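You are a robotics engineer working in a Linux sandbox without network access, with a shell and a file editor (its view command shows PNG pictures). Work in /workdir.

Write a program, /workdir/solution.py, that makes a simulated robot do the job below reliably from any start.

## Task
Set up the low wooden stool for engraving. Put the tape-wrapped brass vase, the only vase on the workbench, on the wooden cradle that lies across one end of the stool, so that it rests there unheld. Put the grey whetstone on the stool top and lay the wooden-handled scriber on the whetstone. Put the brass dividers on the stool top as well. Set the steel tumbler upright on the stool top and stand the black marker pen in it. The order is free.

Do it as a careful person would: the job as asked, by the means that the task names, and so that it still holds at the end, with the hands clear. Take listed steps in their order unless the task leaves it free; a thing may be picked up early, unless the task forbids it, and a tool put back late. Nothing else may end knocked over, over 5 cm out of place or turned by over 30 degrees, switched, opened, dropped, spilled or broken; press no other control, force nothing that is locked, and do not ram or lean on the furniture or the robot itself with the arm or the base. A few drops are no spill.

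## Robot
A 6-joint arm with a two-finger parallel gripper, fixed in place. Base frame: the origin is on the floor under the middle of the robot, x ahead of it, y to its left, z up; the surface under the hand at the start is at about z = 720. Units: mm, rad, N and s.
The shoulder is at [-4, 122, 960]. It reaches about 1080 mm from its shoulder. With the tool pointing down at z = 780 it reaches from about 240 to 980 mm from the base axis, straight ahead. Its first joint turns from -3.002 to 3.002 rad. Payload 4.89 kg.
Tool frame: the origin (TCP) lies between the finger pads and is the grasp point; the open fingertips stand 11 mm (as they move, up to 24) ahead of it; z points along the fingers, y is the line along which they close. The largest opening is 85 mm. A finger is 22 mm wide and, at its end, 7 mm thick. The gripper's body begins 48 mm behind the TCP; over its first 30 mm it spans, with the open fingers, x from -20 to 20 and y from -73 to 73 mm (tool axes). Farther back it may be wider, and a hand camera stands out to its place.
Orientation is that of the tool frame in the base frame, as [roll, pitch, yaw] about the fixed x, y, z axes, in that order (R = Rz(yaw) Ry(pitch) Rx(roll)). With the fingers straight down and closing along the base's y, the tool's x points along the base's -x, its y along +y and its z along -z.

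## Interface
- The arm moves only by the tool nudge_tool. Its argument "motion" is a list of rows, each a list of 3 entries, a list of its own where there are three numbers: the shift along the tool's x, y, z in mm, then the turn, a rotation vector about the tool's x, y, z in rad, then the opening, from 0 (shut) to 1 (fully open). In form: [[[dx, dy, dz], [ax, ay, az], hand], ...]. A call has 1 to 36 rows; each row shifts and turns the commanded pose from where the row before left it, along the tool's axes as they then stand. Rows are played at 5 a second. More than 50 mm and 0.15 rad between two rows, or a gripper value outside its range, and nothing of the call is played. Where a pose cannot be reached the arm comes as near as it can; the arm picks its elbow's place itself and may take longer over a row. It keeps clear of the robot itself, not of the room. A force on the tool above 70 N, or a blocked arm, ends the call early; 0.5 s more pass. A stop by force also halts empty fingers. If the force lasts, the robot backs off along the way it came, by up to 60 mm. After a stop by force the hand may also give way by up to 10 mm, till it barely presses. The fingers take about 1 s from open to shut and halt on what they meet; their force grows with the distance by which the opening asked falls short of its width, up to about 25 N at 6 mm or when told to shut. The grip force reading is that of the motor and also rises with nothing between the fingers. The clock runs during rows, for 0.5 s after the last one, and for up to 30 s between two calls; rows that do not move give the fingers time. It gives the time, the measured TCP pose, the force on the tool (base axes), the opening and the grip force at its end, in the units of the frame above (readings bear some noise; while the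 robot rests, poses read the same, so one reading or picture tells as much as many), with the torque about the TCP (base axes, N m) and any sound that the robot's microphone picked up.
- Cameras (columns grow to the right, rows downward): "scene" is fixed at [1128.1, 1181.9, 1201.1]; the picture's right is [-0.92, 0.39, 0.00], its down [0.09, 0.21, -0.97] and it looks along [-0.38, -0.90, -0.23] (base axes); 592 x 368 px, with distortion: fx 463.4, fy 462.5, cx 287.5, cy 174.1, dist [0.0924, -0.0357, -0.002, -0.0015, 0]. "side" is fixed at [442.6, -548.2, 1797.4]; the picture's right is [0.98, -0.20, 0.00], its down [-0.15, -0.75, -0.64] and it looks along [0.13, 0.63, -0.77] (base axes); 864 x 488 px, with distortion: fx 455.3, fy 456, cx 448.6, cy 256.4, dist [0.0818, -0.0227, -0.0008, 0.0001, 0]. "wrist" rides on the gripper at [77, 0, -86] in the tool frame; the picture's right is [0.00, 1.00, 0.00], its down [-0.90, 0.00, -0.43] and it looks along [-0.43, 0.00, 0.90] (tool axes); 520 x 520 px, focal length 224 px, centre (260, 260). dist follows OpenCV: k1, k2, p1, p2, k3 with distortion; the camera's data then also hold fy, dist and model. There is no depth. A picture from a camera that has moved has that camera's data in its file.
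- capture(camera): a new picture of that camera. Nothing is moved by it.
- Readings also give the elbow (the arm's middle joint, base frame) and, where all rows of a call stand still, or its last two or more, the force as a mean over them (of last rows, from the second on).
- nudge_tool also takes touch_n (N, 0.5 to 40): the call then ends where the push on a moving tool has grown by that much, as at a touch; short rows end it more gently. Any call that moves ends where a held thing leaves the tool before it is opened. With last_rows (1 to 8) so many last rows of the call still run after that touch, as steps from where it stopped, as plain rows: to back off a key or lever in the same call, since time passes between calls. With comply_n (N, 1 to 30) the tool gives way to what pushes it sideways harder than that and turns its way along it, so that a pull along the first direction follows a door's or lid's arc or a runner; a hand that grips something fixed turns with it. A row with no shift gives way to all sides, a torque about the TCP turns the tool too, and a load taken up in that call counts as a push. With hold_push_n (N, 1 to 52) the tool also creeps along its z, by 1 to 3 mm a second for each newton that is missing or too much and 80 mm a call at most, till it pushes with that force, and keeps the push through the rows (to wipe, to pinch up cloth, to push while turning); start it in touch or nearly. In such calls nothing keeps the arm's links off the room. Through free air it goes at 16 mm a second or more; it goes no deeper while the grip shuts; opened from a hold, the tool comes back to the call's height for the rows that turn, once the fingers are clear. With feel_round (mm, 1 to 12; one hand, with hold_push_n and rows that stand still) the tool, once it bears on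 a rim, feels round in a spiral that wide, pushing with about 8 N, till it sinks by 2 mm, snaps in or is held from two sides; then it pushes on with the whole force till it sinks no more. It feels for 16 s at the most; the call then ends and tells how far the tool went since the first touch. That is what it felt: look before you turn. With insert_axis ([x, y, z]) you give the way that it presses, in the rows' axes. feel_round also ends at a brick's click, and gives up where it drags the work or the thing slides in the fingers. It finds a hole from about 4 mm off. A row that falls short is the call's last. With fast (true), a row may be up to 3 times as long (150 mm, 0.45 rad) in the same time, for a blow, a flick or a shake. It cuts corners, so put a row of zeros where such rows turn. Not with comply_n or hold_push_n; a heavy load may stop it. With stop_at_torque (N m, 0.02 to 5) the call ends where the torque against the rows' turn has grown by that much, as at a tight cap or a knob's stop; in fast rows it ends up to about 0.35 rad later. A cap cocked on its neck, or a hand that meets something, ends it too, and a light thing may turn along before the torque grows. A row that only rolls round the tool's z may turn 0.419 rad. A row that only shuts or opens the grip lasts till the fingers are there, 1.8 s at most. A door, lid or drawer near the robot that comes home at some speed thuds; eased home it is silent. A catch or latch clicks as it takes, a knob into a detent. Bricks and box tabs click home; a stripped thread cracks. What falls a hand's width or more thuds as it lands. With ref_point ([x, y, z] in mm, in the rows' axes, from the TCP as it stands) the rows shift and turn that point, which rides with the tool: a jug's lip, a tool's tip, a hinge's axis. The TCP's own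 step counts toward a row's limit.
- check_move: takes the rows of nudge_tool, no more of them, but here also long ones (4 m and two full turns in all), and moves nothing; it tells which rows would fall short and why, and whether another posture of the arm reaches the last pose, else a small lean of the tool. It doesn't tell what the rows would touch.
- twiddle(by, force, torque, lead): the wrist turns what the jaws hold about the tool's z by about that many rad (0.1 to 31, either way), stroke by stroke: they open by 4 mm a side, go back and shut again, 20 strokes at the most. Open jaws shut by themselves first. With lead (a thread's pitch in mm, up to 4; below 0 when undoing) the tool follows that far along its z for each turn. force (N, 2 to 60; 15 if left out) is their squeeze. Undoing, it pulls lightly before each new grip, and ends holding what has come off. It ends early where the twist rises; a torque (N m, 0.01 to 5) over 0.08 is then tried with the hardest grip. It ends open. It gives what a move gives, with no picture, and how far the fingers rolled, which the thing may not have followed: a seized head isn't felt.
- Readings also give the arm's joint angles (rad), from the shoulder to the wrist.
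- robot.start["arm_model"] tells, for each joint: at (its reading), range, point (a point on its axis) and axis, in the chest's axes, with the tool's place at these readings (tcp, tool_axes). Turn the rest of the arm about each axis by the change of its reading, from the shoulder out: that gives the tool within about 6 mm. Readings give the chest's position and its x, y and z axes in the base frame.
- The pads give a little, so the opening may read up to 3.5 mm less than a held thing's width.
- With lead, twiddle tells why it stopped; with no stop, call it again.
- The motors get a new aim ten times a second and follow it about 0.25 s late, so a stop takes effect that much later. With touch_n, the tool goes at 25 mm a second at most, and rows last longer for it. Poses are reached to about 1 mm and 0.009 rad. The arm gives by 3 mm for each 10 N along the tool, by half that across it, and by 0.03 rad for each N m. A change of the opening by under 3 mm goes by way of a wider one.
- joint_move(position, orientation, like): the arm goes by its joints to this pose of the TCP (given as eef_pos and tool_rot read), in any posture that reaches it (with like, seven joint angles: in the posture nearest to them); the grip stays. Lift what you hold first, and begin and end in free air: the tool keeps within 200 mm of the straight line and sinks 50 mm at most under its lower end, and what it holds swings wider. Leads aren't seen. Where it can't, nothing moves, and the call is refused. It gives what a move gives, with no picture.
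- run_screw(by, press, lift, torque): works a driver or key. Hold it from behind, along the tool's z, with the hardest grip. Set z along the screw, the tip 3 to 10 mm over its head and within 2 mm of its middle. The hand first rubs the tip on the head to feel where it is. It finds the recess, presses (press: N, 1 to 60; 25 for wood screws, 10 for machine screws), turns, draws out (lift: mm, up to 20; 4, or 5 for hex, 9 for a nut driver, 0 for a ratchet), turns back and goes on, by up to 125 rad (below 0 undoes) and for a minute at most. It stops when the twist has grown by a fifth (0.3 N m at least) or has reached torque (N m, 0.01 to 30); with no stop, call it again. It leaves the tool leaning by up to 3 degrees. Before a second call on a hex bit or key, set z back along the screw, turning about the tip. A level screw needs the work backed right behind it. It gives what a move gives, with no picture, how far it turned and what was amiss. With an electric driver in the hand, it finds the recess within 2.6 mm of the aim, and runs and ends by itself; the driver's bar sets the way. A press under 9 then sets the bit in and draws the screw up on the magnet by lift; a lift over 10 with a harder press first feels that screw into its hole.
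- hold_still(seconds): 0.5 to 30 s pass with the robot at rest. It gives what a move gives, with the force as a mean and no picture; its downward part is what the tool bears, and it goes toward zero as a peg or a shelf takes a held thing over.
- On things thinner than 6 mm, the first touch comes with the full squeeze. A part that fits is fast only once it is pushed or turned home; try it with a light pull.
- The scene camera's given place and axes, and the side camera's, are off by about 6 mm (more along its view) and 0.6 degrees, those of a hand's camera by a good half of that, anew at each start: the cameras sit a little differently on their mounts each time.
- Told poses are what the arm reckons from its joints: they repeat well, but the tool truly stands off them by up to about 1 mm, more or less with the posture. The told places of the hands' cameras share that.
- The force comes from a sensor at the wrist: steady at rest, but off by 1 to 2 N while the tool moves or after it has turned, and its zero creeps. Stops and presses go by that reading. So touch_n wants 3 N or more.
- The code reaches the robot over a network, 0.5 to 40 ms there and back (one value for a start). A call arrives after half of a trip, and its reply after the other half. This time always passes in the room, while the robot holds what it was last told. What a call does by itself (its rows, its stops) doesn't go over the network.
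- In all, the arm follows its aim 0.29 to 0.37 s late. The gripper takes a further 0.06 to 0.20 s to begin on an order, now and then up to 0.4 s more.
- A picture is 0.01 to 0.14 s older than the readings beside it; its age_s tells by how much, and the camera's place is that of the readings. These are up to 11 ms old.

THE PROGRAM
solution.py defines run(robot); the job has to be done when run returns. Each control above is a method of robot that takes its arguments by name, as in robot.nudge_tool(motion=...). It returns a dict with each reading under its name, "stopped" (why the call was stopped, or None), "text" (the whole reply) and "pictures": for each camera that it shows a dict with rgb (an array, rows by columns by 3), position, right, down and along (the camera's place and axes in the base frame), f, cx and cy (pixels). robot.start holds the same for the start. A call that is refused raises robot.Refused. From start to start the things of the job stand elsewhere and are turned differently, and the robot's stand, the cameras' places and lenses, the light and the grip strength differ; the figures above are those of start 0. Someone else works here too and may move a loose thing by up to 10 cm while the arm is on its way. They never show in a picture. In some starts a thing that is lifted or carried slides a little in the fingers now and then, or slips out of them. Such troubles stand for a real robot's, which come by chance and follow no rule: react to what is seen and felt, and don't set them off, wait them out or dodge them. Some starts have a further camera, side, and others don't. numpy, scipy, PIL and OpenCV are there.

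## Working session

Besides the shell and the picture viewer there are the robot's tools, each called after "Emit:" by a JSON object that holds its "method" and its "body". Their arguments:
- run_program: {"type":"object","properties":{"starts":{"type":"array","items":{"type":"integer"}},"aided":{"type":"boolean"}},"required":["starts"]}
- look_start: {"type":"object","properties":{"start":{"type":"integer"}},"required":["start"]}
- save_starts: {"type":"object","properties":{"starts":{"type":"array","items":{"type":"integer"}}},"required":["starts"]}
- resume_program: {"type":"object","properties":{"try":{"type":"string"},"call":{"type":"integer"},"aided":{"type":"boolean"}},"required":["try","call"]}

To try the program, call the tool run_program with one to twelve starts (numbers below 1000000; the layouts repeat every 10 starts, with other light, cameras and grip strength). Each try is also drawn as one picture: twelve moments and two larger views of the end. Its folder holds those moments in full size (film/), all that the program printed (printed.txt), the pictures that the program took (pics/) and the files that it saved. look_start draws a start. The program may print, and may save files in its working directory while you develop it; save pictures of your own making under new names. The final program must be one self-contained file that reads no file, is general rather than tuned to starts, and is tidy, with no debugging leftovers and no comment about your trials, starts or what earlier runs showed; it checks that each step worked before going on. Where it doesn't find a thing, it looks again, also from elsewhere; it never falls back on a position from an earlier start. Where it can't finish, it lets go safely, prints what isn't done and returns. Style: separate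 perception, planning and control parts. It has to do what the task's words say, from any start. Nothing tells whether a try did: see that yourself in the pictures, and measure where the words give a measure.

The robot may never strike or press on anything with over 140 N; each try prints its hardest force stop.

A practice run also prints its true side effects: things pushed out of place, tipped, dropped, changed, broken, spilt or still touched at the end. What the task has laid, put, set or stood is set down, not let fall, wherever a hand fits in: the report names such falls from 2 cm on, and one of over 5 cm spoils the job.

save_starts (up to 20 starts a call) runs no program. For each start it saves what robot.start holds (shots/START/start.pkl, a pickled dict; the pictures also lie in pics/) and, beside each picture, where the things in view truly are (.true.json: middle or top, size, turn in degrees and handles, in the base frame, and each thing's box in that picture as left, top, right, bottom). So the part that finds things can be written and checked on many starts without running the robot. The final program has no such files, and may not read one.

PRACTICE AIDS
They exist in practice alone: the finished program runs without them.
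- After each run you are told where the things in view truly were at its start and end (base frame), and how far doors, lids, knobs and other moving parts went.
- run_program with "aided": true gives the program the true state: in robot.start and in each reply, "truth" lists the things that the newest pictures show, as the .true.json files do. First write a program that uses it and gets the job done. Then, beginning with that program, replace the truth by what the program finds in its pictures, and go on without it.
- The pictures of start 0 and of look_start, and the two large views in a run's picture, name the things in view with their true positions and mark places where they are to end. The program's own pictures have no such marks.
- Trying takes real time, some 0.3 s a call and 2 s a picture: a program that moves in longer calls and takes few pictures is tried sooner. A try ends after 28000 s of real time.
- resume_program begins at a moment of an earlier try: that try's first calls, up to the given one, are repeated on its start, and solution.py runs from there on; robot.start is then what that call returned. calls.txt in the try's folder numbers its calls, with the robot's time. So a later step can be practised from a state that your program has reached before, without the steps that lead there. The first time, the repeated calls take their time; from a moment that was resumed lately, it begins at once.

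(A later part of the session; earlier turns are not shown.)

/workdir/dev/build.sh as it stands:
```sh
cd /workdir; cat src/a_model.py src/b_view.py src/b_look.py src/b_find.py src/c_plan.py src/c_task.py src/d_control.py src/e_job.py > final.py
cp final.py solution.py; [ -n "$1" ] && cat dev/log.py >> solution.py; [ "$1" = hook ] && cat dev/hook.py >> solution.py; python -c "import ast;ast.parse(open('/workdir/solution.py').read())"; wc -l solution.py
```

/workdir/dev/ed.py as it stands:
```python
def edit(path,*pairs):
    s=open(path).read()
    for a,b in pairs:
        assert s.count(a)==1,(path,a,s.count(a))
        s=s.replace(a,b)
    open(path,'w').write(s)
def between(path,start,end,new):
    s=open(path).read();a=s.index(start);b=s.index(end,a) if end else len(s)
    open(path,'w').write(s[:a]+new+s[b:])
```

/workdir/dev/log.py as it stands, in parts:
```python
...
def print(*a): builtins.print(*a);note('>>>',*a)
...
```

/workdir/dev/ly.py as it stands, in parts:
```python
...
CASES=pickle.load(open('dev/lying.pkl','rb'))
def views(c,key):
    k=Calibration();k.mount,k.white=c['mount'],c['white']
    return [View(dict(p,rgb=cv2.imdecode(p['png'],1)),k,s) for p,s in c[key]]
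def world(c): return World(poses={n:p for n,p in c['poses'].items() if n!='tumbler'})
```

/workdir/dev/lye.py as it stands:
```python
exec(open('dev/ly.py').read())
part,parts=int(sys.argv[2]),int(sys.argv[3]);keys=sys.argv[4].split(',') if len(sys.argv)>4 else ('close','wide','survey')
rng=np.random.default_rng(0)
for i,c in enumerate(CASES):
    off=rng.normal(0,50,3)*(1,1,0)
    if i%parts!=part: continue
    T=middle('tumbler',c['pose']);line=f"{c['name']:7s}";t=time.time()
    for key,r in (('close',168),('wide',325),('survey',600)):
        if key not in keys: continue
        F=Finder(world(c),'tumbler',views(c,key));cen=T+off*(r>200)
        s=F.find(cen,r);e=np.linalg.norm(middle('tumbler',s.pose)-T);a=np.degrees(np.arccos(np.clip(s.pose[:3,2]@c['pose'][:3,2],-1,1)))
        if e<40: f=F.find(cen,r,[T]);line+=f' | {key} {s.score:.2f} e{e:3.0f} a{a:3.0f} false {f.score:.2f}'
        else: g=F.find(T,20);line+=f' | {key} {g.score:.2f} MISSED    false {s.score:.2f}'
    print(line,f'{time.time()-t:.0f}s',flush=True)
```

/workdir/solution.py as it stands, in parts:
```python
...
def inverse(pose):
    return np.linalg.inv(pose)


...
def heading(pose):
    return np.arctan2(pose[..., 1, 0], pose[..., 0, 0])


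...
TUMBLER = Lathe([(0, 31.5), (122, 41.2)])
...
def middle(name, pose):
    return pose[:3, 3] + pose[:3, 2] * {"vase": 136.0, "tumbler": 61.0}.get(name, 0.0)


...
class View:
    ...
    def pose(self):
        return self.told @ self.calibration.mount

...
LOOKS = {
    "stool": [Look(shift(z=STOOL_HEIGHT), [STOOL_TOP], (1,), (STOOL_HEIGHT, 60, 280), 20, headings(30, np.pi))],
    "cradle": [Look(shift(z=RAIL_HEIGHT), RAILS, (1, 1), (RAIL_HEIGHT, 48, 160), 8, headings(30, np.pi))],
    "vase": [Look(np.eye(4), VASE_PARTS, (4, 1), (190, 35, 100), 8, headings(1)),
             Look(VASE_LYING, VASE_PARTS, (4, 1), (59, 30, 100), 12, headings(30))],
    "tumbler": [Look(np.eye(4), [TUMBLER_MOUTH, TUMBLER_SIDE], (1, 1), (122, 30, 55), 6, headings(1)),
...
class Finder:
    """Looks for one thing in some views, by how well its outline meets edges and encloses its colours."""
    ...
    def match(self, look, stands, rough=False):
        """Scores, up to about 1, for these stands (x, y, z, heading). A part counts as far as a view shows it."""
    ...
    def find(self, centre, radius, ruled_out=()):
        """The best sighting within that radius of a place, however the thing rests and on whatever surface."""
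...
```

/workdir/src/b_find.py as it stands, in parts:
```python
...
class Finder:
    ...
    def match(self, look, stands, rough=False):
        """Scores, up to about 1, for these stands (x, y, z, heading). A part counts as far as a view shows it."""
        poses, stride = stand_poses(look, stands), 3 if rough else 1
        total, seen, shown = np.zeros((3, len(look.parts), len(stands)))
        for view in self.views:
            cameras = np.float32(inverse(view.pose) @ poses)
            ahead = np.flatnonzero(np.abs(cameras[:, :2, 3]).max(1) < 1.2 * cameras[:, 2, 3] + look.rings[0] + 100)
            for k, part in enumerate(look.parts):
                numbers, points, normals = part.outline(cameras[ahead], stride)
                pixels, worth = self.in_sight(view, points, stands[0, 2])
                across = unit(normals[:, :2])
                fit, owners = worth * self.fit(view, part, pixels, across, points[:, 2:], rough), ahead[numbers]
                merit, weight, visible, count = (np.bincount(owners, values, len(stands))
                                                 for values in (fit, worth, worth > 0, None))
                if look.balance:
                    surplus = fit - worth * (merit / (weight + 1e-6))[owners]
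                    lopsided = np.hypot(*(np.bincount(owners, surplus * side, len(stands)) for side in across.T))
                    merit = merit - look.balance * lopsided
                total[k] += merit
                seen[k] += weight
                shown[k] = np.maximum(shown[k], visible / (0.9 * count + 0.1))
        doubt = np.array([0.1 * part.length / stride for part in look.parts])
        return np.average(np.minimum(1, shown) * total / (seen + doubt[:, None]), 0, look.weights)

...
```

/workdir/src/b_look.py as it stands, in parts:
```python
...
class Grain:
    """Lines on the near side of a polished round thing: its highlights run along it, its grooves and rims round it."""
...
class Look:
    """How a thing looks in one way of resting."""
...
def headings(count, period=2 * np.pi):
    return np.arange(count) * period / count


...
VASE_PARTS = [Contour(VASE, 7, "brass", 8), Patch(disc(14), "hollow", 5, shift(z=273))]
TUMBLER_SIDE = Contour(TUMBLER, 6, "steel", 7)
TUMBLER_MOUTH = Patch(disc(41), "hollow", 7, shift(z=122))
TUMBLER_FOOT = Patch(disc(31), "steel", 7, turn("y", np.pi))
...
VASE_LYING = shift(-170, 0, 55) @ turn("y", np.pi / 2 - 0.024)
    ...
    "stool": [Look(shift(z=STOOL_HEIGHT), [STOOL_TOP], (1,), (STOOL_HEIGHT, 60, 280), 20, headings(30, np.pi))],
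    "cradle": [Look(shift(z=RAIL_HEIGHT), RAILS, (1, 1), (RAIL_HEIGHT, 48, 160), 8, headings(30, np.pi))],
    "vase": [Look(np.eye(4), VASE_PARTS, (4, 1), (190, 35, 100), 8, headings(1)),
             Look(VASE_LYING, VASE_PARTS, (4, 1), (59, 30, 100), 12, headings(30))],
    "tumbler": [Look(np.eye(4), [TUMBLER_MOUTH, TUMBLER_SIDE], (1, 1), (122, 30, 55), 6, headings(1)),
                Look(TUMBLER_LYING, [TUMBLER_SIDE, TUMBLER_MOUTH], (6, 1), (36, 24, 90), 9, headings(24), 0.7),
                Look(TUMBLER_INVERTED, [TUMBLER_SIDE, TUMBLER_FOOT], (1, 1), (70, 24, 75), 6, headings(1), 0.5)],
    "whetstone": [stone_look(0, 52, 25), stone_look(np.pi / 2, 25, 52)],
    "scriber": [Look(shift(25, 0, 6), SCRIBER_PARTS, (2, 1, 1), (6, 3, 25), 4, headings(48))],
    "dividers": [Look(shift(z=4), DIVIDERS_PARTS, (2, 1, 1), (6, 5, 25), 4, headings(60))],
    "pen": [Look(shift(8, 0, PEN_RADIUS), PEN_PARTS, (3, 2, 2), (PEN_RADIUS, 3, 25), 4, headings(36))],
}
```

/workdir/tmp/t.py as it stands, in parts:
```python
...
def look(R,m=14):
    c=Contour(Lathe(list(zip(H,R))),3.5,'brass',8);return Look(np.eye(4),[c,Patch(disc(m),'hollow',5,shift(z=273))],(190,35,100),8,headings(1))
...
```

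```bash
cd /workdir; cat dev/ly.py dev/lyq.py dev/lym.py; cat src/a_model.py
```

```text
import sys,pickle,time
exec(open(sys.argv[1]).read())
np.set_printoptions(precision=2,suppress=True,linewidth=200)
CASES=pickle.load(open('dev/lying.pkl','rb'))
def views(c,key):
    k=Calibration();k.mount,k.white=c['mount'],c['white']
    return [View(dict(p,rgb=cv2.imdecode(p['png'],1)),k,s) for p,s in c[key]]
def world(c): return World(poses={n:p for n,p in c['poses'].items() if n!='tumbler'})
exec(open('dev/ly.py').read())
from PIL import Image
G=Grain(TUMBLER,(10,20,30),True);look=replace(LOOKS['tumbler'][1],parts=[G]);LOOKS['tumbler']=[look]
rows=[]
for i,c in enumerate(CASES):
    T=middle('tumbler',c['pose']);line=f"{c['name']:7s}"
    for key,r in (('close',168),('wide',325),('survey',600)):
        V=views(c,key);F=Finder(world(c),'tumbler',V);sp=F.spots(look,T+(40,40,0),r);sp=sp[np.abs(sp[:,2]+36-T[2])<20]
        for rings in ((60,15,90),):
            p=in_batches(lambda b:F.promise(replace(look,rings=rings),b),sp,5000);near=np.hypot(*(sp-T)[:,:2].T)<9
            line+=f' | {key} {p[near].max():.2f} rank {(p>p[near].max()).sum():4d} of {(p>.1).sum():4d}'
        if key=='wide' and i%3==0: rows.append(np.vstack([V[0].rgb[:400],np.dstack([np.uint8(255*V[0].likeness('polish'))[:400]]*3)]))
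    print(line,flush=True)
Image.fromarray(np.vstack([np.hstack(rows[:4]),np.hstack(rows[4:8])])).resize((1560,1200)).save('/tmp/m.png')
exec(open('dev/ly.py').read())
from PIL import Image
out=[]
for c in CASES:
  for v in views(c,'close'):
    im=v.rgb.copy();C=inverse(v.pose)@c['pose'];m=apply(C,np.array([[0,0,61.]]));u=v.pixels(m)[0];s=int(190*v.focus/m[0,2])
    im=cv2.resize(cv2.getRectSubPix(im,(s,s),tuple(map(float,u))),(200,200),interpolation=cv2.INTER_CUBIC)
    for h,col in((0,(255,0,0)),(61,(0,255,0)),(122,(0,80,255))):
        for q in (v.pixels(apply(C,TUMBLER.rings(np.array([h*1.]),12)[0]))-u)*200/s+99.5: cv2.circle(im,tuple(int(round(x)) for x in q),1,col,-1)
    cv2.putText(im,c['name'],(2,12),0,.45,(255,255,0),1);out.append(im)
out+=[out[0]*0]*(-len(out)%8)
Image.fromarray(np.vstack([np.hstack(out[i:i+8]) for i in range(0,len(out),8)])).save('/tmp/m.png')
"""Set up the engraver's stool: vase on the cradle; whetstone, scriber, dividers, tumbler and pen on the top.

Parts: shapes and frames, perception, planning, control, and the job itself.
Units are mm, rad, N and s. Poses are 4 x 4 matrices in the robot's base frame.
"""
import contextlib
import itertools
from dataclasses import dataclass, field, replace

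import cv2
import numpy as np
from scipy.optimize import least_squares
from scipy.spatial.transform import Rotation, Slerp

# ======================================================================================
# Frames and shapes
# ======================================================================================

UP = np.array([0.0, 0.0, 1.0])


def unit(v):
    return v / np.maximum(np.linalg.norm(v, axis=-1, keepdims=True), 1e-9)


def wrap(angle):
    return (angle + np.pi) % (2 * np.pi) - np.pi


def in_batches(function, items, size):
    """A function's values for a long array, worked out part by part so that little memory is needed."""
    return np.concatenate([np.zeros(0), *(function(items[k:k + size]) for k in range(0, len(items), size))])


def shift(x=0.0, y=0.0, z=0.0):
    pose = np.eye(4)
    pose[:3, 3] = x, y, z
    return pose


def turn(axis, angle):
    """Rotation about 'x', 'y' or 'z'; an array of angles gives a stack of poses."""
    i, j = {"x": (1, 2), "y": (2, 0), "z": (0, 1)}[axis]
    pose = np.tile(np.eye(4), np.shape(angle) + (1, 1))
    pose[..., i, i] = pose[..., j, j] = np.cos(angle)
    pose[..., j, i] = np.sin(angle)
    pose[..., i, j] = -np.sin(angle)
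    return pose


def twist(vector):
    """Pose from a shift and a rotation vector."""
    pose = shift(*vector[:3])
    pose[:3, :3] = Rotation.from_rotvec(vector[3:]).as_matrix()
    return pose


def inverse(pose):
    return np.linalg.inv(pose)


def apply(pose, points):
    """Points (n, 3) carried by one pose, or by each of a stack of poses."""
    return points @ np.swapaxes(pose[..., :3, :3], -1, -2) + pose[..., None, :3, 3]


def heading(pose):
    return np.arctan2(pose[..., 1, 0], pose[..., 0, 0])


def roll_pitch_yaw(pose):
    yaw = heading(pose)
    rest = turn("z", -yaw) @ pose
    return [float(np.arctan2(-rest[1, 2], rest[1, 1])), float(np.arctan2(-rest[2, 0], rest[0, 0])), float(yaw)]


def distance(a, b):
    return float(np.linalg.norm(a[:3, 3] - b[:3, 3]))


class Box:
    def __init__(self, x, y, z):
        self.low, self.high = np.array([x, y, z], float).T

    def distance(self, points):
        excess = np.maximum(self.low - points, points - self.high)
        return np.linalg.norm(np.maximum(excess, 0), axis=-1) + np.minimum(excess.max(-1), 0)

    def corners(self):
        return np.array(list(itertools.product(*zip(self.low, self.high))))

    def hull(self):
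        counts = np.ceil((self.high - self.low) / 30).astype(int) + 1
        return np.array(list(itertools.product(*map(np.linspace, self.low, self.high, counts))))


class Lathe:
    """A body of revolution about z, from (height, radius) pairs."""

    def __init__(self, profile):
        self.height, self.radii = np.array(profile, float).T

    def radius(self, height):
        return np.interp(height, self.height, self.radii)

    def distance(self, points):
        r, h = np.hypot(points[..., 0], points[..., 1]), points[..., 2]
        outline = [(self.height[0], 0.0), *zip(self.height, self.radii), (self.height[-1], 0.0)]
        nearest = np.full(r.shape, np.inf)
        for (h0, r0), (h1, r1) in zip(outline, outline[1:]):
            t = np.clip(((h - h0) * (h1 - h0) + (r - r0) * (r1 - r0)) / ((h1 - h0) ** 2 + (r1 - r0) ** 2), 0, 1)
            nearest = np.minimum(nearest, np.hypot(h - h0 - t * (h1 - h0), r - r0 - t * (r1 - r0)))
        inside = (h > self.height[0]) & (h < self.height[-1]) & (r < self.radius(h))
        return np.where(inside, -nearest, nearest)

    def rings(self, heights, count):
        angle = np.arange(count) * 2 * np.pi / count
        r = self.radius(heights)[:, None]
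        return np.stack(np.broadcast_arrays(r * np.cos(angle), r * np.sin(angle), heights[:, None]), -1)

    def hull(self):
        return self.rings(np.linspace(self.height[0], self.height[-1], 7), 10).reshape(-1, 3)


BENCH_HEIGHT = 720.0
STOOL_HEIGHT = 255.0
STOOL_HALF = (225.0, 116.5)
RAIL_HEIGHT = 38.0

VASE = Lathe([(0, 55.5), (7, 53), (15, 48), (28, 30), (42, 22), (55, 16), (70, 13.5), (100, 13.5), (112, 20.5),
              (130, 36.5), (145, 48), (160, 55), (175, 60), (190, 59), (205, 56), (228, 45.5), (238, 34), (250, 25),
              (260, 17), (273, 18.5)])
TUMBLER = Lathe([(0, 31.5), (122, 41.2)])
TUMBLER_FLOOR = 7.0
PEN_HALF, PEN_RADIUS = 53.5, 7.5

# Stool: origin amid its top, x towards the cradle. Cradle: origin amid the gap, level with the rails' tops.
# Vase and tumbler: origin amid the foot. The rest: origin in the middle, x along it, to its point or cap.
SHAPES = {
    "stool": Box((-225, 225), (-116.5, 116.5), (-STOOL_HEIGHT, 0)),
    "cradle": Box((-62, 62), (-138, 138), (-RAIL_HEIGHT, 0)),
    "vase": VASE,
    "tumbler": TUMBLER,
    "whetstone": Box((-49, 49), (-26, 26), (-12.5, 12.5)),
    "scriber": Box((-64, 64), (-6.5, 6.5), (-6, 6)),
    "dividers": Box((-108, 108), (-13, 13), (-4, 4)),
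    "pen": Box((-PEN_HALF, PEN_HALF), (-PEN_RADIUS, PEN_RADIUS), (-PEN_RADIUS, PEN_RADIUS)),
}
STOOL_PARTS = [Box((-225, 225), (-116.5, 116.5), (-27, 0)),            # top
               Box((-194, 194), (-100, 100), (-74, -27)),              # aprons
               Box((-194, -148), (-100, 100), (-STOOL_HEIGHT, -74)),   # pairs of legs
               Box((148, 194), (-100, 100), (-STOOL_HEIGHT, -74))]
REST_HEIGHT = {"vase": 0.0, "tumbler": 0.0, "whetstone": 12.5, "scriber": 6.0, "dividers": 4.0, "pen": PEN_RADIUS}


def middle(name, pose):
    return pose[:3, 3] + pose[:3, 2] * {"vase": 136.0, "tumbler": 61.0}.get(name, 0.0)


def displacement(name, first, second):
    """How far a thing's outline moves from one pose to the other, on average."""
    hull = SHAPES[name].hull()
    return float(np.linalg.norm(apply(first, hull) - apply(second, hull), axis=1).mean())


@dataclass
class World:
    """What is known of the bench."""
    bench: float = BENCH_HEIGHT
    poses: dict = field(default_factory=dict)
    clutter: list = field(default_factory=list)  # as (shape, pose) pairs
    spots: list = field(default_factory=list)    # places where the bench is bare, as things were found standing there

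    def solids(self, names):
        """Those of these things that have been found, as (shape, pose) pairs."""
        return [(shape, pose) for name, pose in self.poses.items() if name in names
                for shape in (STOOL_PARTS if name == "stool" else [SHAPES[name]])]


class Setback(Exception):
    """A step did not work out; it may be tried again."""


class NoWay(Setback):
    """No clear way was found, so nothing has moved."""


class Slip(Setback):
    """The held thing has left the fingers."""
```

```bash
cd /workdir; cat src/e_job.py; cat src/d_control.py
```

```text
# ======================================================================================
# The job
# ======================================================================================

class Lookout:
    """Takes the hand camera round and keeps the world up to date."""
    SEARCH_RADIUS = 1050.0  # round the shoulder
    ROLL_RADIUS = 600.0     # round the place where a thing fell
    VIEW_REACH = {"stool": 400.0, "cradle": 300.0, "vase": 330.0}
    USUAL_REACH = 240.0

    def __init__(self, arm, world):
        self.arm, self.world = arm, world
        self.calibration = Calibration()
        self.surveys = 0

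    def views(self, shots):
        if not self.arm.hold:
            for picture, _ in shots:
                self.calibration.add(picture)
            self.calibration.solve()
        return [View(picture, self.calibration, in_sight) for picture, in_sight in shots]

    def survey(self):
        """Views of the whole bench."""
        shots = []
        for pose in plan_survey(self.arm.space(self.world), self.surveys):
            with contextlib.suppress(NoWay):
                self.arm.go(self.world, [(pose, False)])
                shots.append(self.arm.picture())
        self.surveys += 1
        if not shots:
            raise NoWay("no way to look over the bench")
        return self.views(shots)

    def look_at(self, place, reach, name, earlier):
        """Two views of a place, from other directions than the earlier camera places, to which theirs are added."""
        shots = []
        for _ in range(2):
            poses = plan_views(self.arm.space(self.world), self.arm.joints, place, reach, (name,), earlier)
            self.arm.go(self.world, poses)
            shots.append(self.arm.picture())
            earlier.append(np.array(shots[-1][0]["position"]))
        return self.views(shots)

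    def note(self, name, pose):
        self.world.poses[name] = aligned(name, pose, self.world.poses.get(name, pose)[:3, 0])

    def get_bearings(self):
        """Find the stool with its cradle, and whatever else shows from above."""
        poses = self.world.poses
        for _ in range(3):
            views = self.survey()
            for name in LOOKS:
                if name not in poses and (name == "stool" or "stool" in poses):
                    region = (poses["stool"][:3, 3], 230) if name == "cradle" else (SHOULDER, self.SEARCH_RADIUS)
                    sighting = Finder(self.world, name, views).find(*region)
                    if sighting.score > 0.8 * CONVINCING[name]:
                        self.note(name, sighting.pose)
            if "cradle" in poses:
                poses["stool"] = aligned("stool", poses["stool"], (poses["cradle"] - poses["stool"])[:3, 3])
                self.world.clutter = other_brassware(self.world, views)
                self.world.spots = [pose[:2, 3] for pose in poses.values() if pose[2, 3] < self.world.bench + 20]
                return
        raise Setback("the stool with its cradle was not found")

    def examine(self, name, place, wide=False):
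        """Look for a thing about a place, from two sides; True once two close views agree on it."""
        earlier = []
        for _ in range(3):
            reach = self.VIEW_REACH.get(name, self.USUAL_REACH) + 110 * wide
            views = self.look_at(place, reach, name, earlier)
            sighting = Finder(self.world, name, views).find(place, 0.7 * reach + 80 * wide)
            agreed = sighting.score > CONVINCING[name]
            if not agreed:  # it may have been moved between the two pictures
                sighting = Finder(self.world, name, views[1:]).find(place, 0.7 * reach)
                if sighting.score < CONVINCING[name]:
                    return False
            self.note(name, sighting.pose)
            place, before = middle(name, sighting.pose), place
            if agreed and not wide and np.linalg.norm(place - before) < 70:
                return True
            wide = False
        return False

    def locate(self, name, fallen=False):
        """Bring a thing's pose up to date; if it is not about its last place, search the bench for it."""
        last = middle(name, self.world.poses[name]) if name in self.world.poses else None
        with contextlib.suppress(NoWay):
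            if last is not None and self.examine(name, last, wide=fallen):
                return
        region = (last, self.ROLL_RADIUS) if fallen else (SHOULDER, self.SEARCH_RADIUS)
        views, ruled_out = self.survey(), []
        for _ in range(3):
            sighting = Finder(self.world, name, views).find(*region, ruled_out)
            if sighting.score < 0.6 * CONVINCING[name]:
                break
            ruled_out.append(middle(name, sighting.pose))
            with contextlib.suppress(NoWay):
                if self.examine(name, ruled_out[-1], wide=True):
                    return
        raise Setback(f"the {name} was not found")

    def recheck(self, names, views=None, leeway=1):
        """Compare these things with the views, or a picture from here; returns those that moved and those not seen."""
        views, moved, unseen = views or self.views([self.arm.picture()]), [], []
        for name in names:
            believed, pose = self.world.poses[name], Finder(self.world, name, views).track()
            tolerance = leeway * (13 if name == "vase" else 7)
            if pose is None:
                unseen.append(name)
            elif displacement(name, believed, aligned(name, pose, believed[:3, 0])) > tolerance:
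                self.note(name, pose)
                moved.append(name)
        return moved, unseen


class Job:
    TRIES = 8

    def __init__(self, robot):
        self.world, self.arm = World(), Arm(robot)
        self.lookout = Lookout(self.arm, self.world)
        self.tries = dict.fromkeys(SUPPORT, 0)
        self.done = set()
        self.lost = set()          # things that may have bounced or rolled from their believed place
        self.fallen = set()        # things that have slipped, and have not been set down properly since
        self.failed_grasps = []    # tool poses at which the hand met something or missed

    def run(self):
        self.lookout.get_bearings()
        while self.due():
            while self.due():
                self.attempt(self.due()[0])
            self.inspect()

    def due(self):
        """The things that are still to be placed and whose supports are ready."""
        return [name for name, support in SUPPORT.items() if name not in self.done and self.tries[name] < self.TRIES
                and (support in self.done or support not in SUPPORT)]

    def attempt(self, name):
        self.tries[name] += 1
        try:
            if name == "vase":
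                self.lookout.locate("cradle")
            if not self.check(name) or name in self.fallen:
                grasp = self.approach(name)
                self.move(name, grasp)
                if grasp.parking:
                    print(f"{name}: put down elsewhere, to be taken anew")
                elif name == "pen":  # it has been felt to reach the tumbler's floor
                    self.done.add(name)
                elif not self.check(name):
                    raise Setback("it did not stay in its place")
        except Setback as setback:
            print(f"{name}: {setback}")
            self.back_off()

    def check(self, name):
        """Look at a thing and record whether it is in its place."""
        self.done.discard(name)
        self.lookout.locate(name, fallen=name in self.lost)
        self.lost.discard(name)
        if name == "tumbler" and self.world.poses[name][2, 2] < 0.9:
            self.done.discard("pen")
        if name != "pen" and in_place(self.world, name):
            self.done.add(name)
        return name in self.done

    def inspect(self):
        """Look the stool over once more; what is no longer in its place becomes due again."""
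        names = [name for name in SUPPORT if name in self.done and name != "pen"]
        try:
            views = self.lookout.look_at(self.world.poses["stool"][:3, 3] + 60 * UP, 340, "stool", [])
            moved, unseen = self.lookout.recheck(names, views)
            for name in names:
                if name in moved + unseen or not in_place(self.world, name):
                    self.check(name)
        except Setback as setback:
            print(f"last look: {setback}")
            self.back_off()

    def move(self, name, grasp):
        origin = self.take(name, grasp)
        self.done.discard(name)
        self.fallen.discard(name)
        try:
            self.arm.slide(origin.above, 0.3)
            self.deliver(name, grasp)
        except Slip:
            self.note_fall(name)
            raise
        except Setback:
            if self.arm.hold:
                self.put_back(name, grasp, origin)
            raise

    def approach(self, name):
        """Bring the open hand before the thing, following it if it has been moved; returns the grasp."""
        confirmed = False  # whether a closer look has just borne out the believed pose against the view from here
        for _ in range(4):
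            grasp, flipped = plan_grasp(self.world, self.arm.aim, self.arm.flipped, name, self.failed_grasps)
            pose, self.arm.order = self.world.poses[name], grasp.opening
            self.arm.go(self.world, [(pose @ grasp.ready, flipped)])
            moved, unseen = self.lookout.recheck([name], leeway=2 if confirmed else 1)
            if not moved and (confirmed or not unseen):
                return grasp
            self.lookout.locate(name)
            confirmed = displacement(name, pose, self.world.poses[name]) < 7
        raise Setback("it does not stay in one place")

    def take(self, name, grasp):
        """Go in and grip; returns the place from which the thing is taken."""
        arm, pose = self.arm, self.world.poses[name]
        goal, ready = pose @ grasp.tool, arm.aim
        if grasp.grounded:
            arm.slide(shift(z=18) @ goal)
            arm.feel(shift(z=-14) @ goal, 4, 2, expected=14)
            ahead = fingertip_reach(grasp.width) - fingertip_reach(grasp.opening)
            arm.slide(shift(z=1) @ arm.tool @ shift(z=-ahead))
        else:
            arm.feel(goal, 4, 5, expected=3)
        if distance(arm.tool, goal) > 14:
            trouble = "the hand met something on its way in"
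        elif abs(arm.grip(0) - grasp.width) > 4 + 0.22 * grasp.width:
            trouble = "the fingers did not close on it properly"
        else:
            arm.hold = hold_of(name, pose, arm.tool)
            return Place(0, arm.flipped, arm.aim, grasp.lift(pose) @ arm.aim, ready)
        self.failed_grasps.append(goal)
        arm.grip(grasp.opening)
        arm.slide(ready)
        raise Setback(trouble)

    def deliver(self, name, grasp):
        """Carry the held thing over its goal, see that all is there as believed, and set it down."""
        arm, world, support = self.arm, self.world, SUPPORT[name]
        confirmed = False  # whether a closer look has shown the support in its place
        for count in range(5):
            places = plan_places(world, arm.joints, arm.hold, grasp)
            place = places[arm.go(world, [(place.above, place.flipped) for place in places])]
            if arm.note_settling():
                continue
            near = [] if grasp.parking else loose_about_goal(world, name)
            moved, unseen = self.lookout.recheck(near, leeway=1 + count / 3) if near else ([], [])
            if support in unseen and not confirmed:
                confirmed = self.check(support)
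                if not confirmed:
                    raise Setback(f"the {support} is no longer in its place")
            elif not moved:
                if self.lower(place) and not arm.note_settling():
                    return self.release(name, grasp, place)
                arm.slide(place.above, 0.3)
                confirmed = False
        raise Setback("its support was not felt where it should be")

    def lower(self, place):
        """Feel down from above a place; True if the held thing lands at about the planned height."""
        touched = (self.arm.feel(shift(z=25) @ place.there, 4, 5)
                   or self.arm.feel(shift(z=-12) @ place.there, 3, 2, expected=17))
        return touched and distance(self.arm.tool, place.there) < 16 + self.arm.hold.sag(self.arm.width)

    def release(self, name, grasp, place):
        self.world.poses[name] = place.there @ self.arm.hold.pose
        self.arm.let_go(grasp.release)
        self.arm.slide(place.away @ inverse(place.there) @ self.arm.aim)
        self.arm.order = FULL_OPENING

    def put_back(self, name, grasp, origin):
        """Set the held thing down where it came from or, with no way there, on whatever is beneath it."""
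        arm = self.arm
        try:
            try:
                arm.go(self.world, [(shift(z=rise) @ origin.above, origin.flipped) for rise in (50, 0)])
                arm.feel(origin.above, 4, 5)
                self.lower(origin)
                self.release(name, grasp, origin)
            except NoWay:
                arm.feel(shift(z=self.world.bench - arm.aim[2, 3]) @ arm.aim, 4, 15)
        except Setback as setback:
            print(f"{name}, on its way back: {setback}")
        if arm.hold or arm.order == 0:
            self.note_fall(name)
            arm.let_go(grasp.release)

    def note_fall(self, name):
        """Believe the thing to be on the surface under the hand."""
        spot = self.arm.tool[:3, 3]
        self.world.poses[name] = shift(*spot[:2], ground(self.world, name, spot[None])[0] + REST_HEIGHT[name])
        self.lost.add(name)
        self.fallen.add(name)

    def back_off(self):
        """After a setback: get the empty hand into the open."""
        with contextlib.suppress(Setback):
            self.arm.order = max(self.arm.order, 40)
            self.arm.feel(plan_retreat(self.arm.space(self.world), self.arm.aim), 10, 5)
        self.arm.order = FULL_OPENING


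def run(robot):
    job = Job(robot)
    try:
        job.run()
    except Setback as setback:
        print(setback)
    undone = [f"the {name} is not {'in' if name == 'pen' else 'on'} the {support}" for name, support in SUPPORT.items()
              if name not in job.done]
    print("Not done: " + "; ".join(undone) if undone else "The stool is set up.")
# ======================================================================================
# Control
# ======================================================================================

class Arm:
    """Plays planned ways on the robot and keeps its latest readings."""
    MAX_ROWS = 36

    def __init__(self, robot):
        self.robot, self.state = robot, robot.start
        self.order = min(FULL_OPENING, self.state["width"])
        self.aim = self.tool  # the commanded pose, from which rows count; a push can hold the tool off it
        self.hold = None

    @property
    def tool(self):
        pose = shift(*self.state["eef_pos"])
        pose[:3, :3] = Rotation.from_euler("xyz", self.state["tool_rot"]).as_matrix()
        return pose

    @property
    def width(self):
        return self.state["width"]

    @property
    def joints(self):
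        return np.delete(self.state["joint angles"], 2)

    @property
    def flipped(self):
        return bool(self.joints[4] < 0)

    def space(self, world):
        return Space(world, self.flipped, self.width if self.hold else self.order, self.hold)

    def picture(self):
        """A picture of the hand camera, and the corners of whatever rides in its sight."""
        parts = hand_outline(self.width) + ([apply(self.hold.pose, SHAPES[self.hold.name].hull())] if self.hold else [])
        return self.robot.capture(camera="wrist")["pictures"]["wrist"], [apply(self.tool, part) for part in parts]

    def play(self, poses, **options):
        """One call through these poses; returns why it was stopped, if it was."""
        steps = inverse(np.array([self.aim, *poses[:-1]])) @ np.array(poses)
        turns = Rotation.from_matrix(steps[:, :3, :3]).as_rotvec()
        rows = [[step[:3, 3].tolist(), by.tolist(), self.order / FULL_OPENING] for step, by in zip(steps, turns)]
        try:
            self.state = self.robot.nudge_tool(motion=rows, **options)
        except self.robot.Refused as refusal:
            raise Setback(f"a move was refused: {refusal}") from refusal
        if not np.allclose(steps, np.eye(4)):
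            self.aim = self.tool
        self.check_hold()
        return self.state["stopped"]

    def check_hold(self):
        if self.hold and (self.width < 1.5 or "left the tool" in (self.state["stopped"] or "")):
            self.hold = None
            raise Slip("it slipped out of the fingers")

    def note_settling(self):
        """Bring the hold up to date with the opening; True if the thing has settled since it was last asked."""
        before, self.hold = self.hold, self.hold.settled(self.width)
        return self.hold is not before

    def paced(self, leg, pace):
        """The leg as calls of rows that speed up and slow down gently; pace is 1 for the top speed."""
        rotations = Rotation.from_matrix(leg[:, :3, :3])
        effort = np.max([np.linalg.norm(np.diff(leg[:, :3, 3], axis=0), axis=1) / 46,
                         (rotations[:-1].inv() * rotations[1:]).magnitude() / 0.135,
                         np.abs(wrap(np.diff(solve_joints(leg, self.flipped)[0], axis=0))).max(1) / 0.18], 0)
        way = np.r_[0, np.cumsum(effort / pace + 1e-6)]
        bounds = np.linspace(0, way[-1], 2 + int(way[-1] / (self.MAX_ROWS - 4)))
        for begin, end in zip(bounds, bounds[1:]):
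            count = int(np.ceil(end - begin)) + 2
            speed = np.minimum(1, np.minimum(np.arange(1, count + 1), np.arange(count, 0, -1)) / 3)
            marks = np.minimum(begin + (end - begin) * np.cumsum(speed) / speed.sum(), way[-1])
            poses = np.tile(np.eye(4), (count, 1, 1))
            poses[:, :3, :3] = Slerp(way, rotations)(marks).as_matrix()
            poses[:, :3, 3] = np.transpose([np.interp(marks, way, leg[:, k, 3]) for k in range(3)])
            yield list(poses)

    def go(self, world, ends):
        """Go to the first of these (tool pose, flipped) ends to which there is a clear way; returns its index."""
        index, way = first_journey(self.space(world), self.aim, ends)
        for by_joints, legs in itertools.groupby(way, key=lambda leg: isinstance(leg, Crossing)):
            if by_joints:
                self.cross(next(legs))
            else:
                self.glide(legs, 0.6 if self.hold else 1.0)
        return index

    def cross(self, crossing):
        goal = arm_frames(crossing.joints)[-1]
        try:
            self.state = self.robot.joint_move(position=goal[:3, 3].tolist(), orientation=roll_pitch_yaw(goal),
                                               like=np.insert(crossing.joints, 2, 0).tolist())
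        except self.robot.Refused as refusal:
            raise Setback(f"a move was refused: {refusal}") from refusal
        self.aim = self.tool
        self.check_hold()
        if self.state["stopped"] or np.abs(self.joints - crossing.joints).max() > 0.15:
            raise Setback("the wrist did not reach its other posture")

    def glide(self, legs, pace):
        calls = [[]]
        for poses in itertools.chain.from_iterable(self.paced(leg, pace) for leg in legs):
            if len(calls[-1]) + len(poses) > self.MAX_ROWS:
                calls.append([])
            calls[-1] += poses
        for poses in filter(None, calls):
            stopped = self.play(poses)
            if stopped:
                raise Setback(f"a move was stopped: {stopped}")
            if distance(self.tool, poses[-1]) > 8:
                raise Setback("a move fell short")

    def slide(self, goal, pace=0.5):
        self.glide([straight(self.aim, goal)], pace)

    def feel(self, goal, force, step, expected=0.0):
        """Creep straight towards the goal; True if something stops the tool.

        A touch counts at once within the expected distance from the goal; farther off it has to come twice.
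        """
        for _ in range(4):
            before = self.tool
            count = int(np.clip(np.ceil(distance(self.aim, goal) / step), 1, self.MAX_ROWS))
            if not self.play(straight(self.aim, goal, count + 1)[1:], touch_n=force):
                return False
            if distance(self.tool, goal) < expected or distance(self.tool, before) < 3:
                break
        return True

    def grip(self, opening):
        self.order = float(opening)
        self.play([self.aim] * 3)
        return self.width

    def let_go(self, opening):
        self.hold = None
        self.grip(opening)
```

```bash
cd /workdir; cat > dev/e70.py <<'EOF'
from ed import edit
edit('src/b_find.py',
("return np.average(np.minimum(1, shown) * total / (seen + doubt[:, None]), 0, look.weights)",
 "return look.weights @ (np.minimum(1, shown) * total / (seen + doubt[:, None]))"))
edit('src/b_look.py',
("RAILS, (1, 1),","RAILS, (0.5, 0.5),"),
("Look(np.eye(4), VASE_PARTS, (4, 1),","Look(np.eye(4), VASE_PARTS, (0.8, 0.2),"),
("Look(VASE_LYING, VASE_PARTS, (4, 1),","Look(VASE_LYING, VASE_PARTS, (0.8, 0.2),"),
("[TUMBLER_MOUTH, TUMBLER_SIDE], (1, 1),","[TUMBLER_MOUTH, TUMBLER_SIDE], (0.5, 0.5),"),
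("[TUMBLER_SIDE, TUMBLER_MOUTH], (6, 1), (36, 24, 90), 9, headings(24), 0.7),",
 "[*TUMBLER_GRAIN, TUMBLER_SIDE, TUMBLER_MOUTH], (0.8, 0.6, 0.7, 0.1),\n                     (60, 15, 90), 9, headings(24), 0.7),"),
("[TUMBLER_SIDE, TUMBLER_FOOT], (1, 1),","[TUMBLER_SIDE, TUMBLER_FOOT], (0.5, 0.5),"),
("SCRIBER_PARTS, (2, 1, 1),","SCRIBER_PARTS, (0.5, 0.25, 0.25),"),
("DIVIDERS_PARTS, (2, 1, 1),","DIVIDERS_PARTS, (0.5, 0.25, 0.25),"),
("PEN_PARTS, (3, 2, 2),","PEN_PARTS, (0.43, 0.285, 0.285),"),
("TUMBLER_MOUTH = ","TUMBLER_GRAIN = [Grain(TUMBLER, (10, 22, 34, 80, 92, 104, 114), True), Grain(TUMBLER, (1, 48, 53, 58, 63, 68), False)]\nTUMBLER_MOUTH = "),
)
EOF
PYTHONPATH=dev python dev/e70.py; bash dev/build.sh; export OMP_NUM_THREADS=1 OPENBLAS_NUM_THREADS=1
(python dev/lye.py solution.py 0 2 close,wide > /tmp/l0.txt 2>&1 & python dev/lye.py solution.py 1 2 close,wide > /tmp/l1.txt 2>&1; wait); cat /tmp/l0.txt /tmp/l1.txt | sort
```

```text
1818 solution.py
100_28  | close 0.41 e  2 a  2 false 0.22 | wide 0.41 e  2 a  3 false 0.21 8s
100_43  | close 0.37 e  2 a  2 false 0.35 | wide 0.23 MISSED    false 0.28 6s
101_13  | close 0.31 e  4 a  3 false 0.14 | wide 0.33 e  4 a  3 false 0.17 5s
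101_28  | close 0.32 e 15 a  0 false 0.19 | wide 0.31 e 16 a  7 false 0.25 6s
101_43  | close 0.39 e  2 a  1 false 0.16 | wide 0.33 e  2 a  1 false 0.21 6s
101_58  | close 0.33 e  3 a  0 false 0.18 | wide 0.32 e  2 a  0 false 0.16 6s
102_13  | close 0.36 e  2 a  2 false 0.16 | wide 0.31 e  5 a  4 false 0.24 15s
102_28  | close 0.30 e  2 a  1 false 0.18 | wide 0.31 e  2 a  0 false 0.20 16s
102_43  | close 0.25 e  5 a  7 false 0.17 | wide 0.36 e  3 a  3 false 0.25 14s
103_13  | close 0.42 e  3 a  2 false 0.16 | wide 0.40 e  6 a  6 false 0.20 5s
103_28  | close 0.47 e  2 a  1 false 0.19 | wide 0.48 e  2 a  2 false 0.18 15s
103_43  | close 0.33 e  2 a  2 false 0.14 | wide 0.25 e  3 a  1 false 0.17 7s
103_58  | close 0.28 e  2 a  1 false 0.17 | wide 0.28 e  6 a  0 false 0.19 6s
106_13  | close 0.49 e  2 a  1 false 0.21 | wide 0.42 e  2 a  0 false 0.27 5s
106_28  | close 0.34 e  4 a  2 false 0.14 | wide 0.33 e  9 a 11 false 0.25 12s
106_58  | close 0.36 e  1 a  0 false 0.16 | wide 0.29 e  4 a  4 false 0.21 11s
107_13  | close 0.60 e  1 a  1 false 0.26 | wide 0.51 e  3 a  1 false 0.21 18s
107_28  | close 0.49 e  3 a  2 false 0.30 | wide 0.49 e  2 a  1 false 0.21 15s
108_13  | close 0.29 e  1 a  4 false 0.14 | wide 0.28 e  1 a  5 false 0.16 11s
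108_28  | close 0.36 e 10 a  9 false 0.20 | wide 0.36 e  5 a  8 false 0.24 10s
109_13  | close 0.44 e  5 a  9 false 0.19 | wide 0.49 e  2 a  3 false 0.21 17s
109_28  | close 0.38 e  1 a  1 false 0.17 | wide 0.35 e  1 a  1 false 0.21 21s
109_43  | close 0.49 e  2 a  0 false 0.17 | wide 0.35 e  4 a  7 false 0.26 18s
76a     | close 0.31 e  5 a  1 false 0.21 | wide 0.32 e  8 a  1 false 0.23 12s
76b     | close 0.35 e  5 a  1 false 0.24 | wide 0.38 e  4 a  1 false 0.22 13s
```

```bash
cd /workdir; cat > dev/lyw.py <<'EOF'
exec(open('dev/ly.py').read())
part,parts=int(sys.argv[2]),int(sys.argv[3])
ALL=LOOKS['tumbler'];look=ALL[1]
extra=[Grain(TUMBLER,(1,),False),Grain(TUMBLER,(48,53,58,63,68),False),Grain(TUMBLER,(121,),False),Grain(TUMBLER,(10,22,34),True),Grain(TUMBLER,(80,92,104,114),True)]
rng=np.random.default_rng(0);out=[]
def vec(F,pose):
    fr=pose@inverse(look.rest);st=np.array([[*fr[:3,3],heading(fr)]])
    ps=look.parts+extra
    return [float(F.match(replace(look,parts=[p],weights=(1,)),st)[0]) for p in ps]
for i,c in enumerate(CASES):
    off=rng.normal(0,50,3)*(1,1,0)
    if i%parts!=part: continue
    T=middle('tumbler',c['pose'])
    for key,r in (('close',168),('wide',325)):
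        LOOKS['tumbler']=ALL
        F=Finder(world(c),'tumbler',views(c,key));cen=T+off*(r>200)
        other=[]
        for k in (0,2):
            LOOKS['tumbler']=[ALL[k]];other.append(F.find(cen,r).score)
        LOOKS['tumbler']=[look]
        g=F.find(T,20);out.append((c['name'],key,1,g.score,vec(F,g.pose)))
        ro=[T]
        for _ in range(2):
            f=F.find(cen,r,ro)
            if f.pose is None: break
            out.append((c['name'],key,0,f.score,vec(F,f.pose)));ro.append(middle('tumbler',f.pose))
        print(c['name'],key,'true %.2f'%g.score,np.array(vec(F,g.pose)),'false %.2f'%out[-2][3],np.array(out[-2][4]),'upright/inv',np.array(other),flush=True)
pickle.dump(out,open(f'/tmp/w{part}.pkl','wb'))
EOF
export OMP_NUM_THREADS=1 OPENBLAS_NUM_THREADS=1
(python dev/lyw.py solution.py 0 2 > /tmp/l0.txt 2>&1 & python dev/lyw.py solution.py 1 2 > /tmp/l1.txt 2>&1; wait); cat /tmp/l0.txt /tmp/l1.txt | sort | cut -c1-200
```

```text
100_28 close true 0.41 [0.15 0.09 0.33 0.   0.3  0.05 0.2  0.15 0.15] false 0.22 [ 0.16  0.03  0.12  0.   -0.01  0.03  0.01  0.12  0.18] upright/inv [0.09 0.12]
100_28 wide true 0.41 [0.16 0.05 0.28 0.63 0.3  0.01 0.18 0.15 0.16] false 0.18 [ 0.03  0.08  0.17 -0.04 -0.04  0.09 -0.05 -0.01  0.05] upright/inv [0.13 0.21]
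100_43 close true 0.37 [ 0.16  0.01  0.34  0.    0.18 -0.03  0.18  0.17  0.16] false 0.35 [ 0.12  0.04  0.35 -0.08  0.    0.04 -0.06  0.07  0.16] upright/inv [0.25 0.14]
100_43 wide true 0.23 [ 0.07 -0.05  0.28  0.    0.02 -0.06  0.12  0.07  0.05] false 0.28 [0.   0.   0.4  0.02 0.   0.   0.   0.   0.  ] upright/inv [0.14 0.12]
101_13 close true 0.31 [0.14 0.07 0.22 0.   0.18 0.05 0.06 0.13 0.14] false 0.31 [0.14 0.07 0.22 0.   0.18 0.05 0.06 0.13 0.14] upright/inv [0.13 0.1 ]
101_13 wide true 0.33 [0.16 0.06 0.23 0.   0.15 0.05 0.1  0.16 0.17] false 0.17 [ 0.11  0.02  0.11 -0.01 -0.07  0.03 -0.08  0.07  0.13] upright/inv [0.14 0.14]
101_28 close true 0.32 [ 0.18  0.04  0.21  0.    0.05  0.04 -0.03  0.18  0.18] false 0.19 [ 0.14 -0.    0.11  0.   -0.03  0.   -0.19  0.05  0.2 ] upright/inv [0.15 0.15]
101_28 wide true 0.33 [ 0.21 -0.04  0.27  0.    0.06 -0.07 -0.04  0.22  0.21] false 0.25 [ 0.16 -0.06  0.24 -0.05 -0.1  -0.06 -0.09  0.13  0.18] upright/inv [0.16 0.15]
101_43 close true 0.39 [0.19 0.06 0.21 0.57 0.27 0.02 0.25 0.2  0.18] false 0.16 [ 0.07  0.01  0.15  0.   -0.04  0.01 -0.05  0.05  0.08] upright/inv [0.11 0.14]
101_43 wide true 0.34 [ 0.19  0.03  0.23  0.    0.21 -0.    0.14  0.19  0.19] false 0.21 [ 0.18  0.02  0.09 -0.06  0.13  0.01 -0.17  0.05  0.21] upright/inv [0.15 0.16]
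101_58 close true 0.33 [0.2  0.05 0.19 0.   0.2  0.   0.14 0.19 0.2 ] false 0.33 [0.2  0.05 0.19 0.   0.2  0.   0.14 0.19 0.2 ] upright/inv [0.18 0.14]
101_58 wide true 0.33 [0.2  0.07 0.11 0.43 0.26 0.04 0.07 0.18 0.21] false 0.15 [ 0.05  0.08  0.09  0.03  0.01  0.07 -0.04 -0.02  0.07] upright/inv [0.21 0.16]
102_13 close true 0.36 [ 0.16  0.05  0.28  0.    0.22  0.02 -0.06  0.14  0.18] false 0.16 [ 0.09 -0.    0.13  0.    0.04 -0.   -0.05  0.08  0.09] upright/inv [0.16 0.13]
102_13 wide true 0.38 [0.17 0.09 0.2  0.51 0.26 0.05 0.05 0.14 0.19] false 0.24 [ 0.03  0.05  0.28 -0.04  0.01  0.05  0.07  0.01  0.04] upright/inv [0.16 0.19]
102_28 close true 0.30 [0.13 0.08 0.22 0.   0.12 0.07 0.19 0.1  0.15] false 0.18 [ 0.08  0.05  0.13 -0.03  0.03  0.03 -0.12  0.02  0.11] upright/inv [0.11 0.12]
102_28 wide true 0.30 [0.11 0.11 0.15 0.48 0.23 0.09 0.03 0.05 0.13] false 0.20 [ 0.1  -0.02  0.18  0.    0.24 -0.07 -0.09  0.11  0.1 ] upright/inv [0.12 0.11]
102_43 close true 0.25 [ 0.16  0.08  0.1   0.    0.08  0.08 -0.08  0.12  0.19] false 0.17 [ 0.12  0.01  0.1   0.   -0.02  0.01 -0.07  0.1   0.13] upright/inv [0.08 0.14]
102_43 wide true 0.26 [ 0.2   0.04  0.11  0.    0.05  0.03 -0.1   0.18  0.21] false 0.25 [ 0.05  0.02  0.3  -0.09  0.    0.03 -0.07  0.03  0.07] upright/inv [0.12 0.14]
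103_13 close true 0.42 [0.18 0.05 0.35 0.   0.25 0.   0.21 0.2  0.17] false 0.15 [ 0.12 -0.    0.08 -0.04 -0.03  0.   -0.05  0.01  0.2 ] upright/inv [0.06 0.16]
103_13 wide true 0.40 [ 0.22 -0.02  0.35  0.    0.1  -0.05  0.06  0.22  0.22] false 0.20 [ 0.09  0.06  0.12  0.   -0.    0.08 -0.12 -0.02  0.16] upright/inv [0.12 0.16]
103_28 close true 0.47 [0.15 0.07 0.35 0.54 0.25 0.03 0.2  0.19 0.12] false 0.19 [ 0.11  0.04  0.11  0.    0.05  0.03 -0.08  0.02  0.18] upright/inv [0.14 0.17]
103_28 wide true 0.48 [ 0.23 -0.02  0.37  0.46  0.17 -0.05  0.1   0.25  0.22] false 0.18 [ 0.02  0.01  0.22  0.   -0.    0.02  0.    0.04  0.01] upright/inv [0.12 0.17]
103_43 close true 0.33 [0.15 0.05 0.25 0.   0.2  0.02 0.17 0.15 0.16] false 0.14 [0.04 0.06 0.11 0.   0.11 0.04 0.02 0.03 0.06] upright/inv [0.09 0.1 ]
103_43 wide true 0.26 [0.11 0.08 0.18 0.   0.24 0.04 0.16 0.11 0.09] false 0.16 [ 0.1   0.12  0.02 -0.03 -0.02  0.13 -0.05  0.05  0.12] upright/inv [0.14 0.17]
103_58 close true 0.28 [0.17 0.04 0.17 0.   0.12 0.02 0.12 0.17 0.16] false 0.17 [ 0.1   0.02  0.13 -0.06 -0.01  0.02 -0.12  0.03  0.15] upright/inv [0.12 0.09]
103_58 wide true 0.28 [ 0.19 -0.01  0.19  0.    0.04 -0.02  0.11  0.18  0.2 ] false 0.19 [ 0.09  0.03  0.16 -0.03  0.01  0.02 -0.08  0.01  0.12] upright/inv [0.2  0.18]
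106_13 close true 0.49 [0.18 0.07 0.43 0.   0.22 0.04 0.24 0.19 0.17] false 0.21 [ 0.11  0.03  0.15 -0.02  0.    0.03 -0.09 -0.    0.19] upright/inv [0.02 0.22]
106_13 wide true 0.42 [ 0.19  0.02  0.37  0.    0.13 -0.    0.12  0.2   0.19] false 0.27 [ 0.14  0.02  0.21 -0.07 -0.01  0.02 -0.18  0.01  0.21] upright/inv [0.13 0.13]
106_28 close true 0.34 [0.2  0.07 0.2  0.   0.1  0.07 0.08 0.18 0.21] false 0.14 [ 0.05 -0.02  0.17  0.   -0.   -0.03  0.09  0.04  0.05] upright/inv [0.1  0.14]
106_28 wide true 0.37 [0.2  0.05 0.25 0.   0.11 0.04 0.09 0.18 0.22] false 0.25 [ 0.14  0.01  0.19 -0.01  0.01  0.01 -0.04  0.01  0.22] upright/inv [0.16 0.14]
106_58 close true 0.36 [0.2  0.12 0.1  0.56 0.21 0.1  0.13 0.2  0.2 ] false 0.16 [ 0.05 -0.03  0.2   0.   -0.01 -0.04 -0.07  0.06  0.04] upright/inv [0.11 0.16]
106_58 wide true 0.29 [0.23 0.06 0.03 0.45 0.14 0.05 0.03 0.24 0.23] false 0.21 [ 0.12  0.01  0.15  0.    0.03  0.01 -0.04  0.16  0.07] upright/inv [0.17 0.19]
107_13 close true 0.60 [0.2  0.05 0.59 0.   0.22 0.02 0.16 0.22 0.18] false 0.26 [ 0.12  0.03  0.21  0.    0.03  0.04 -0.03  0.19  0.05] upright/inv [0.14 0.21]
107_13 wide true 0.51 [0.21 0.09 0.42 0.   0.22 0.06 0.14 0.24 0.19] false 0.21 [ 0.1   0.05  0.14  0.    0.06  0.04 -0.05  0.18  0.03] upright/inv [0.14 0.25]
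107_28 close true 0.49 [0.16 0.07 0.47 0.   0.26 0.03 0.26 0.2  0.14] false 0.30 [ 0.05  0.05  0.33  0.   -0.    0.05 -0.09  0.02  0.04] upright/inv [0.13 0.18]
107_28 wide true 0.49 [0.15 0.1  0.41 0.29 0.28 0.06 0.02 0.19 0.11] false 0.21 [ 0.03  0.01  0.26  0.   -0.04  0.03  0.    0.07  0.  ] upright/inv [0.11 0.11]
108_13 close true 0.29 [ 0.16  0.07  0.1   0.49  0.2   0.05 -0.05  0.16  0.17] false 0.14 [ 0.01  0.09  0.11 -0.03  0.01  0.1  -0.01  0.04  0.01] upright/inv [0.1  0.14]
108_13 wide true 0.24 [ 0.17  0.06  0.09  0.    0.11  0.05 -0.05  0.2   0.15] false 0.15 [ 0.07  0.01  0.13  0.03 -0.03  0.01 -0.    0.05  0.08] upright/inv [0.16 0.14]
108_28 close true 0.36 [0.18 0.01 0.29 0.   0.03 0.01 0.02 0.17 0.19] false 0.20 [ 0.12  0.01  0.15 -0.02  0.01  0.01 -0.19 -0.    0.22] upright/inv [0.14 0.13]
108_28 wide true 0.36 [ 0.21 -0.02  0.28  0.    0.11 -0.05  0.06  0.21  0.22] false 0.24 [ 0.15  0.02  0.17 -0.11 -0.02  0.02 -0.19 -0.    0.22] upright/inv [0.13 0.14]
109_13 close true 0.44 [ 0.22  0.1   0.3   0.    0.22  0.08 -0.07  0.18  0.24] false 0.19 [ 0.09  0.05  0.12  0.    0.17  0.02 -0.04 -0.09  0.22] upright/inv [0.11 0.14]
109_13 wide true 0.49 [0.25 0.07 0.36 0.   0.18 0.05 0.1  0.25 0.25] false 0.21 [ 0.08  0.07  0.16 -0.05 -0.02  0.08 -0.11  0.05  0.1 ] upright/inv [0.09 0.18]
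109_28 close true 0.38 [0.15 0.1  0.29 0.   0.21 0.07 0.21 0.17 0.14] false 0.17 [0.09 0.08 0.07 0.   0.07 0.09 0.04 0.19 0.  ] upright/inv [0.1  0.16]
109_28 wide true 0.35 [ 0.17  0.02  0.3   0.    0.12 -0.    0.24  0.19  0.15] false 0.21 [ 0.07  0.05  0.17  0.   -0.12  0.09  0.09  0.18 -0.02] upright/inv [0.14 0.13]
109_43 close true 0.49 [0.15 0.09 0.45 0.   0.19 0.07 0.27 0.18 0.12] false 0.17 [0.08 0.05 0.12 0.   0.17 0.02 0.02 0.15 0.02] upright/inv [0.12 0.16]
109_43 wide true 0.40 [0.23 0.09 0.23 0.   0.24 0.05 0.24 0.24 0.22] false 0.26 [ 0.13  0.14  0.11 -0.08  0.21  0.12 -0.18 -0.12  0.22] upright/inv [0.15 0.17]
76a close true 0.31 [0.2  0.09 0.13 0.   0.06 0.1  0.19 0.22 0.19] false 0.21 [ 0.13  0.06  0.11 -0.15  0.03  0.07 -0.19 -0.04  0.18] upright/inv [0.13 0.14]
76a wide true 0.32 [0.22 0.06 0.17 0.   0.02 0.07 0.1  0.25 0.19] false 0.23 [ 0.11  0.14  0.1  -0.11  0.14  0.14 -0.21 -0.04  0.19] upright/inv [0.13 0.12]
76b close true 0.35 [0.21 0.08 0.19 0.   0.1  0.08 0.17 0.23 0.19] false 0.24 [ 0.1   0.14  0.12 -0.11  0.16  0.14 -0.13 -0.07  0.15] upright/inv [0.12 0.14]
76b wide true 0.38 [ 0.23  0.08  0.21  0.    0.14  0.07 -0.05  0.25  0.21] false 0.22 [ 0.06  0.05  0.19  0.    0.08  0.05 -0.05  0.04  0.08] upright/inv [0.13 0.15]
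```

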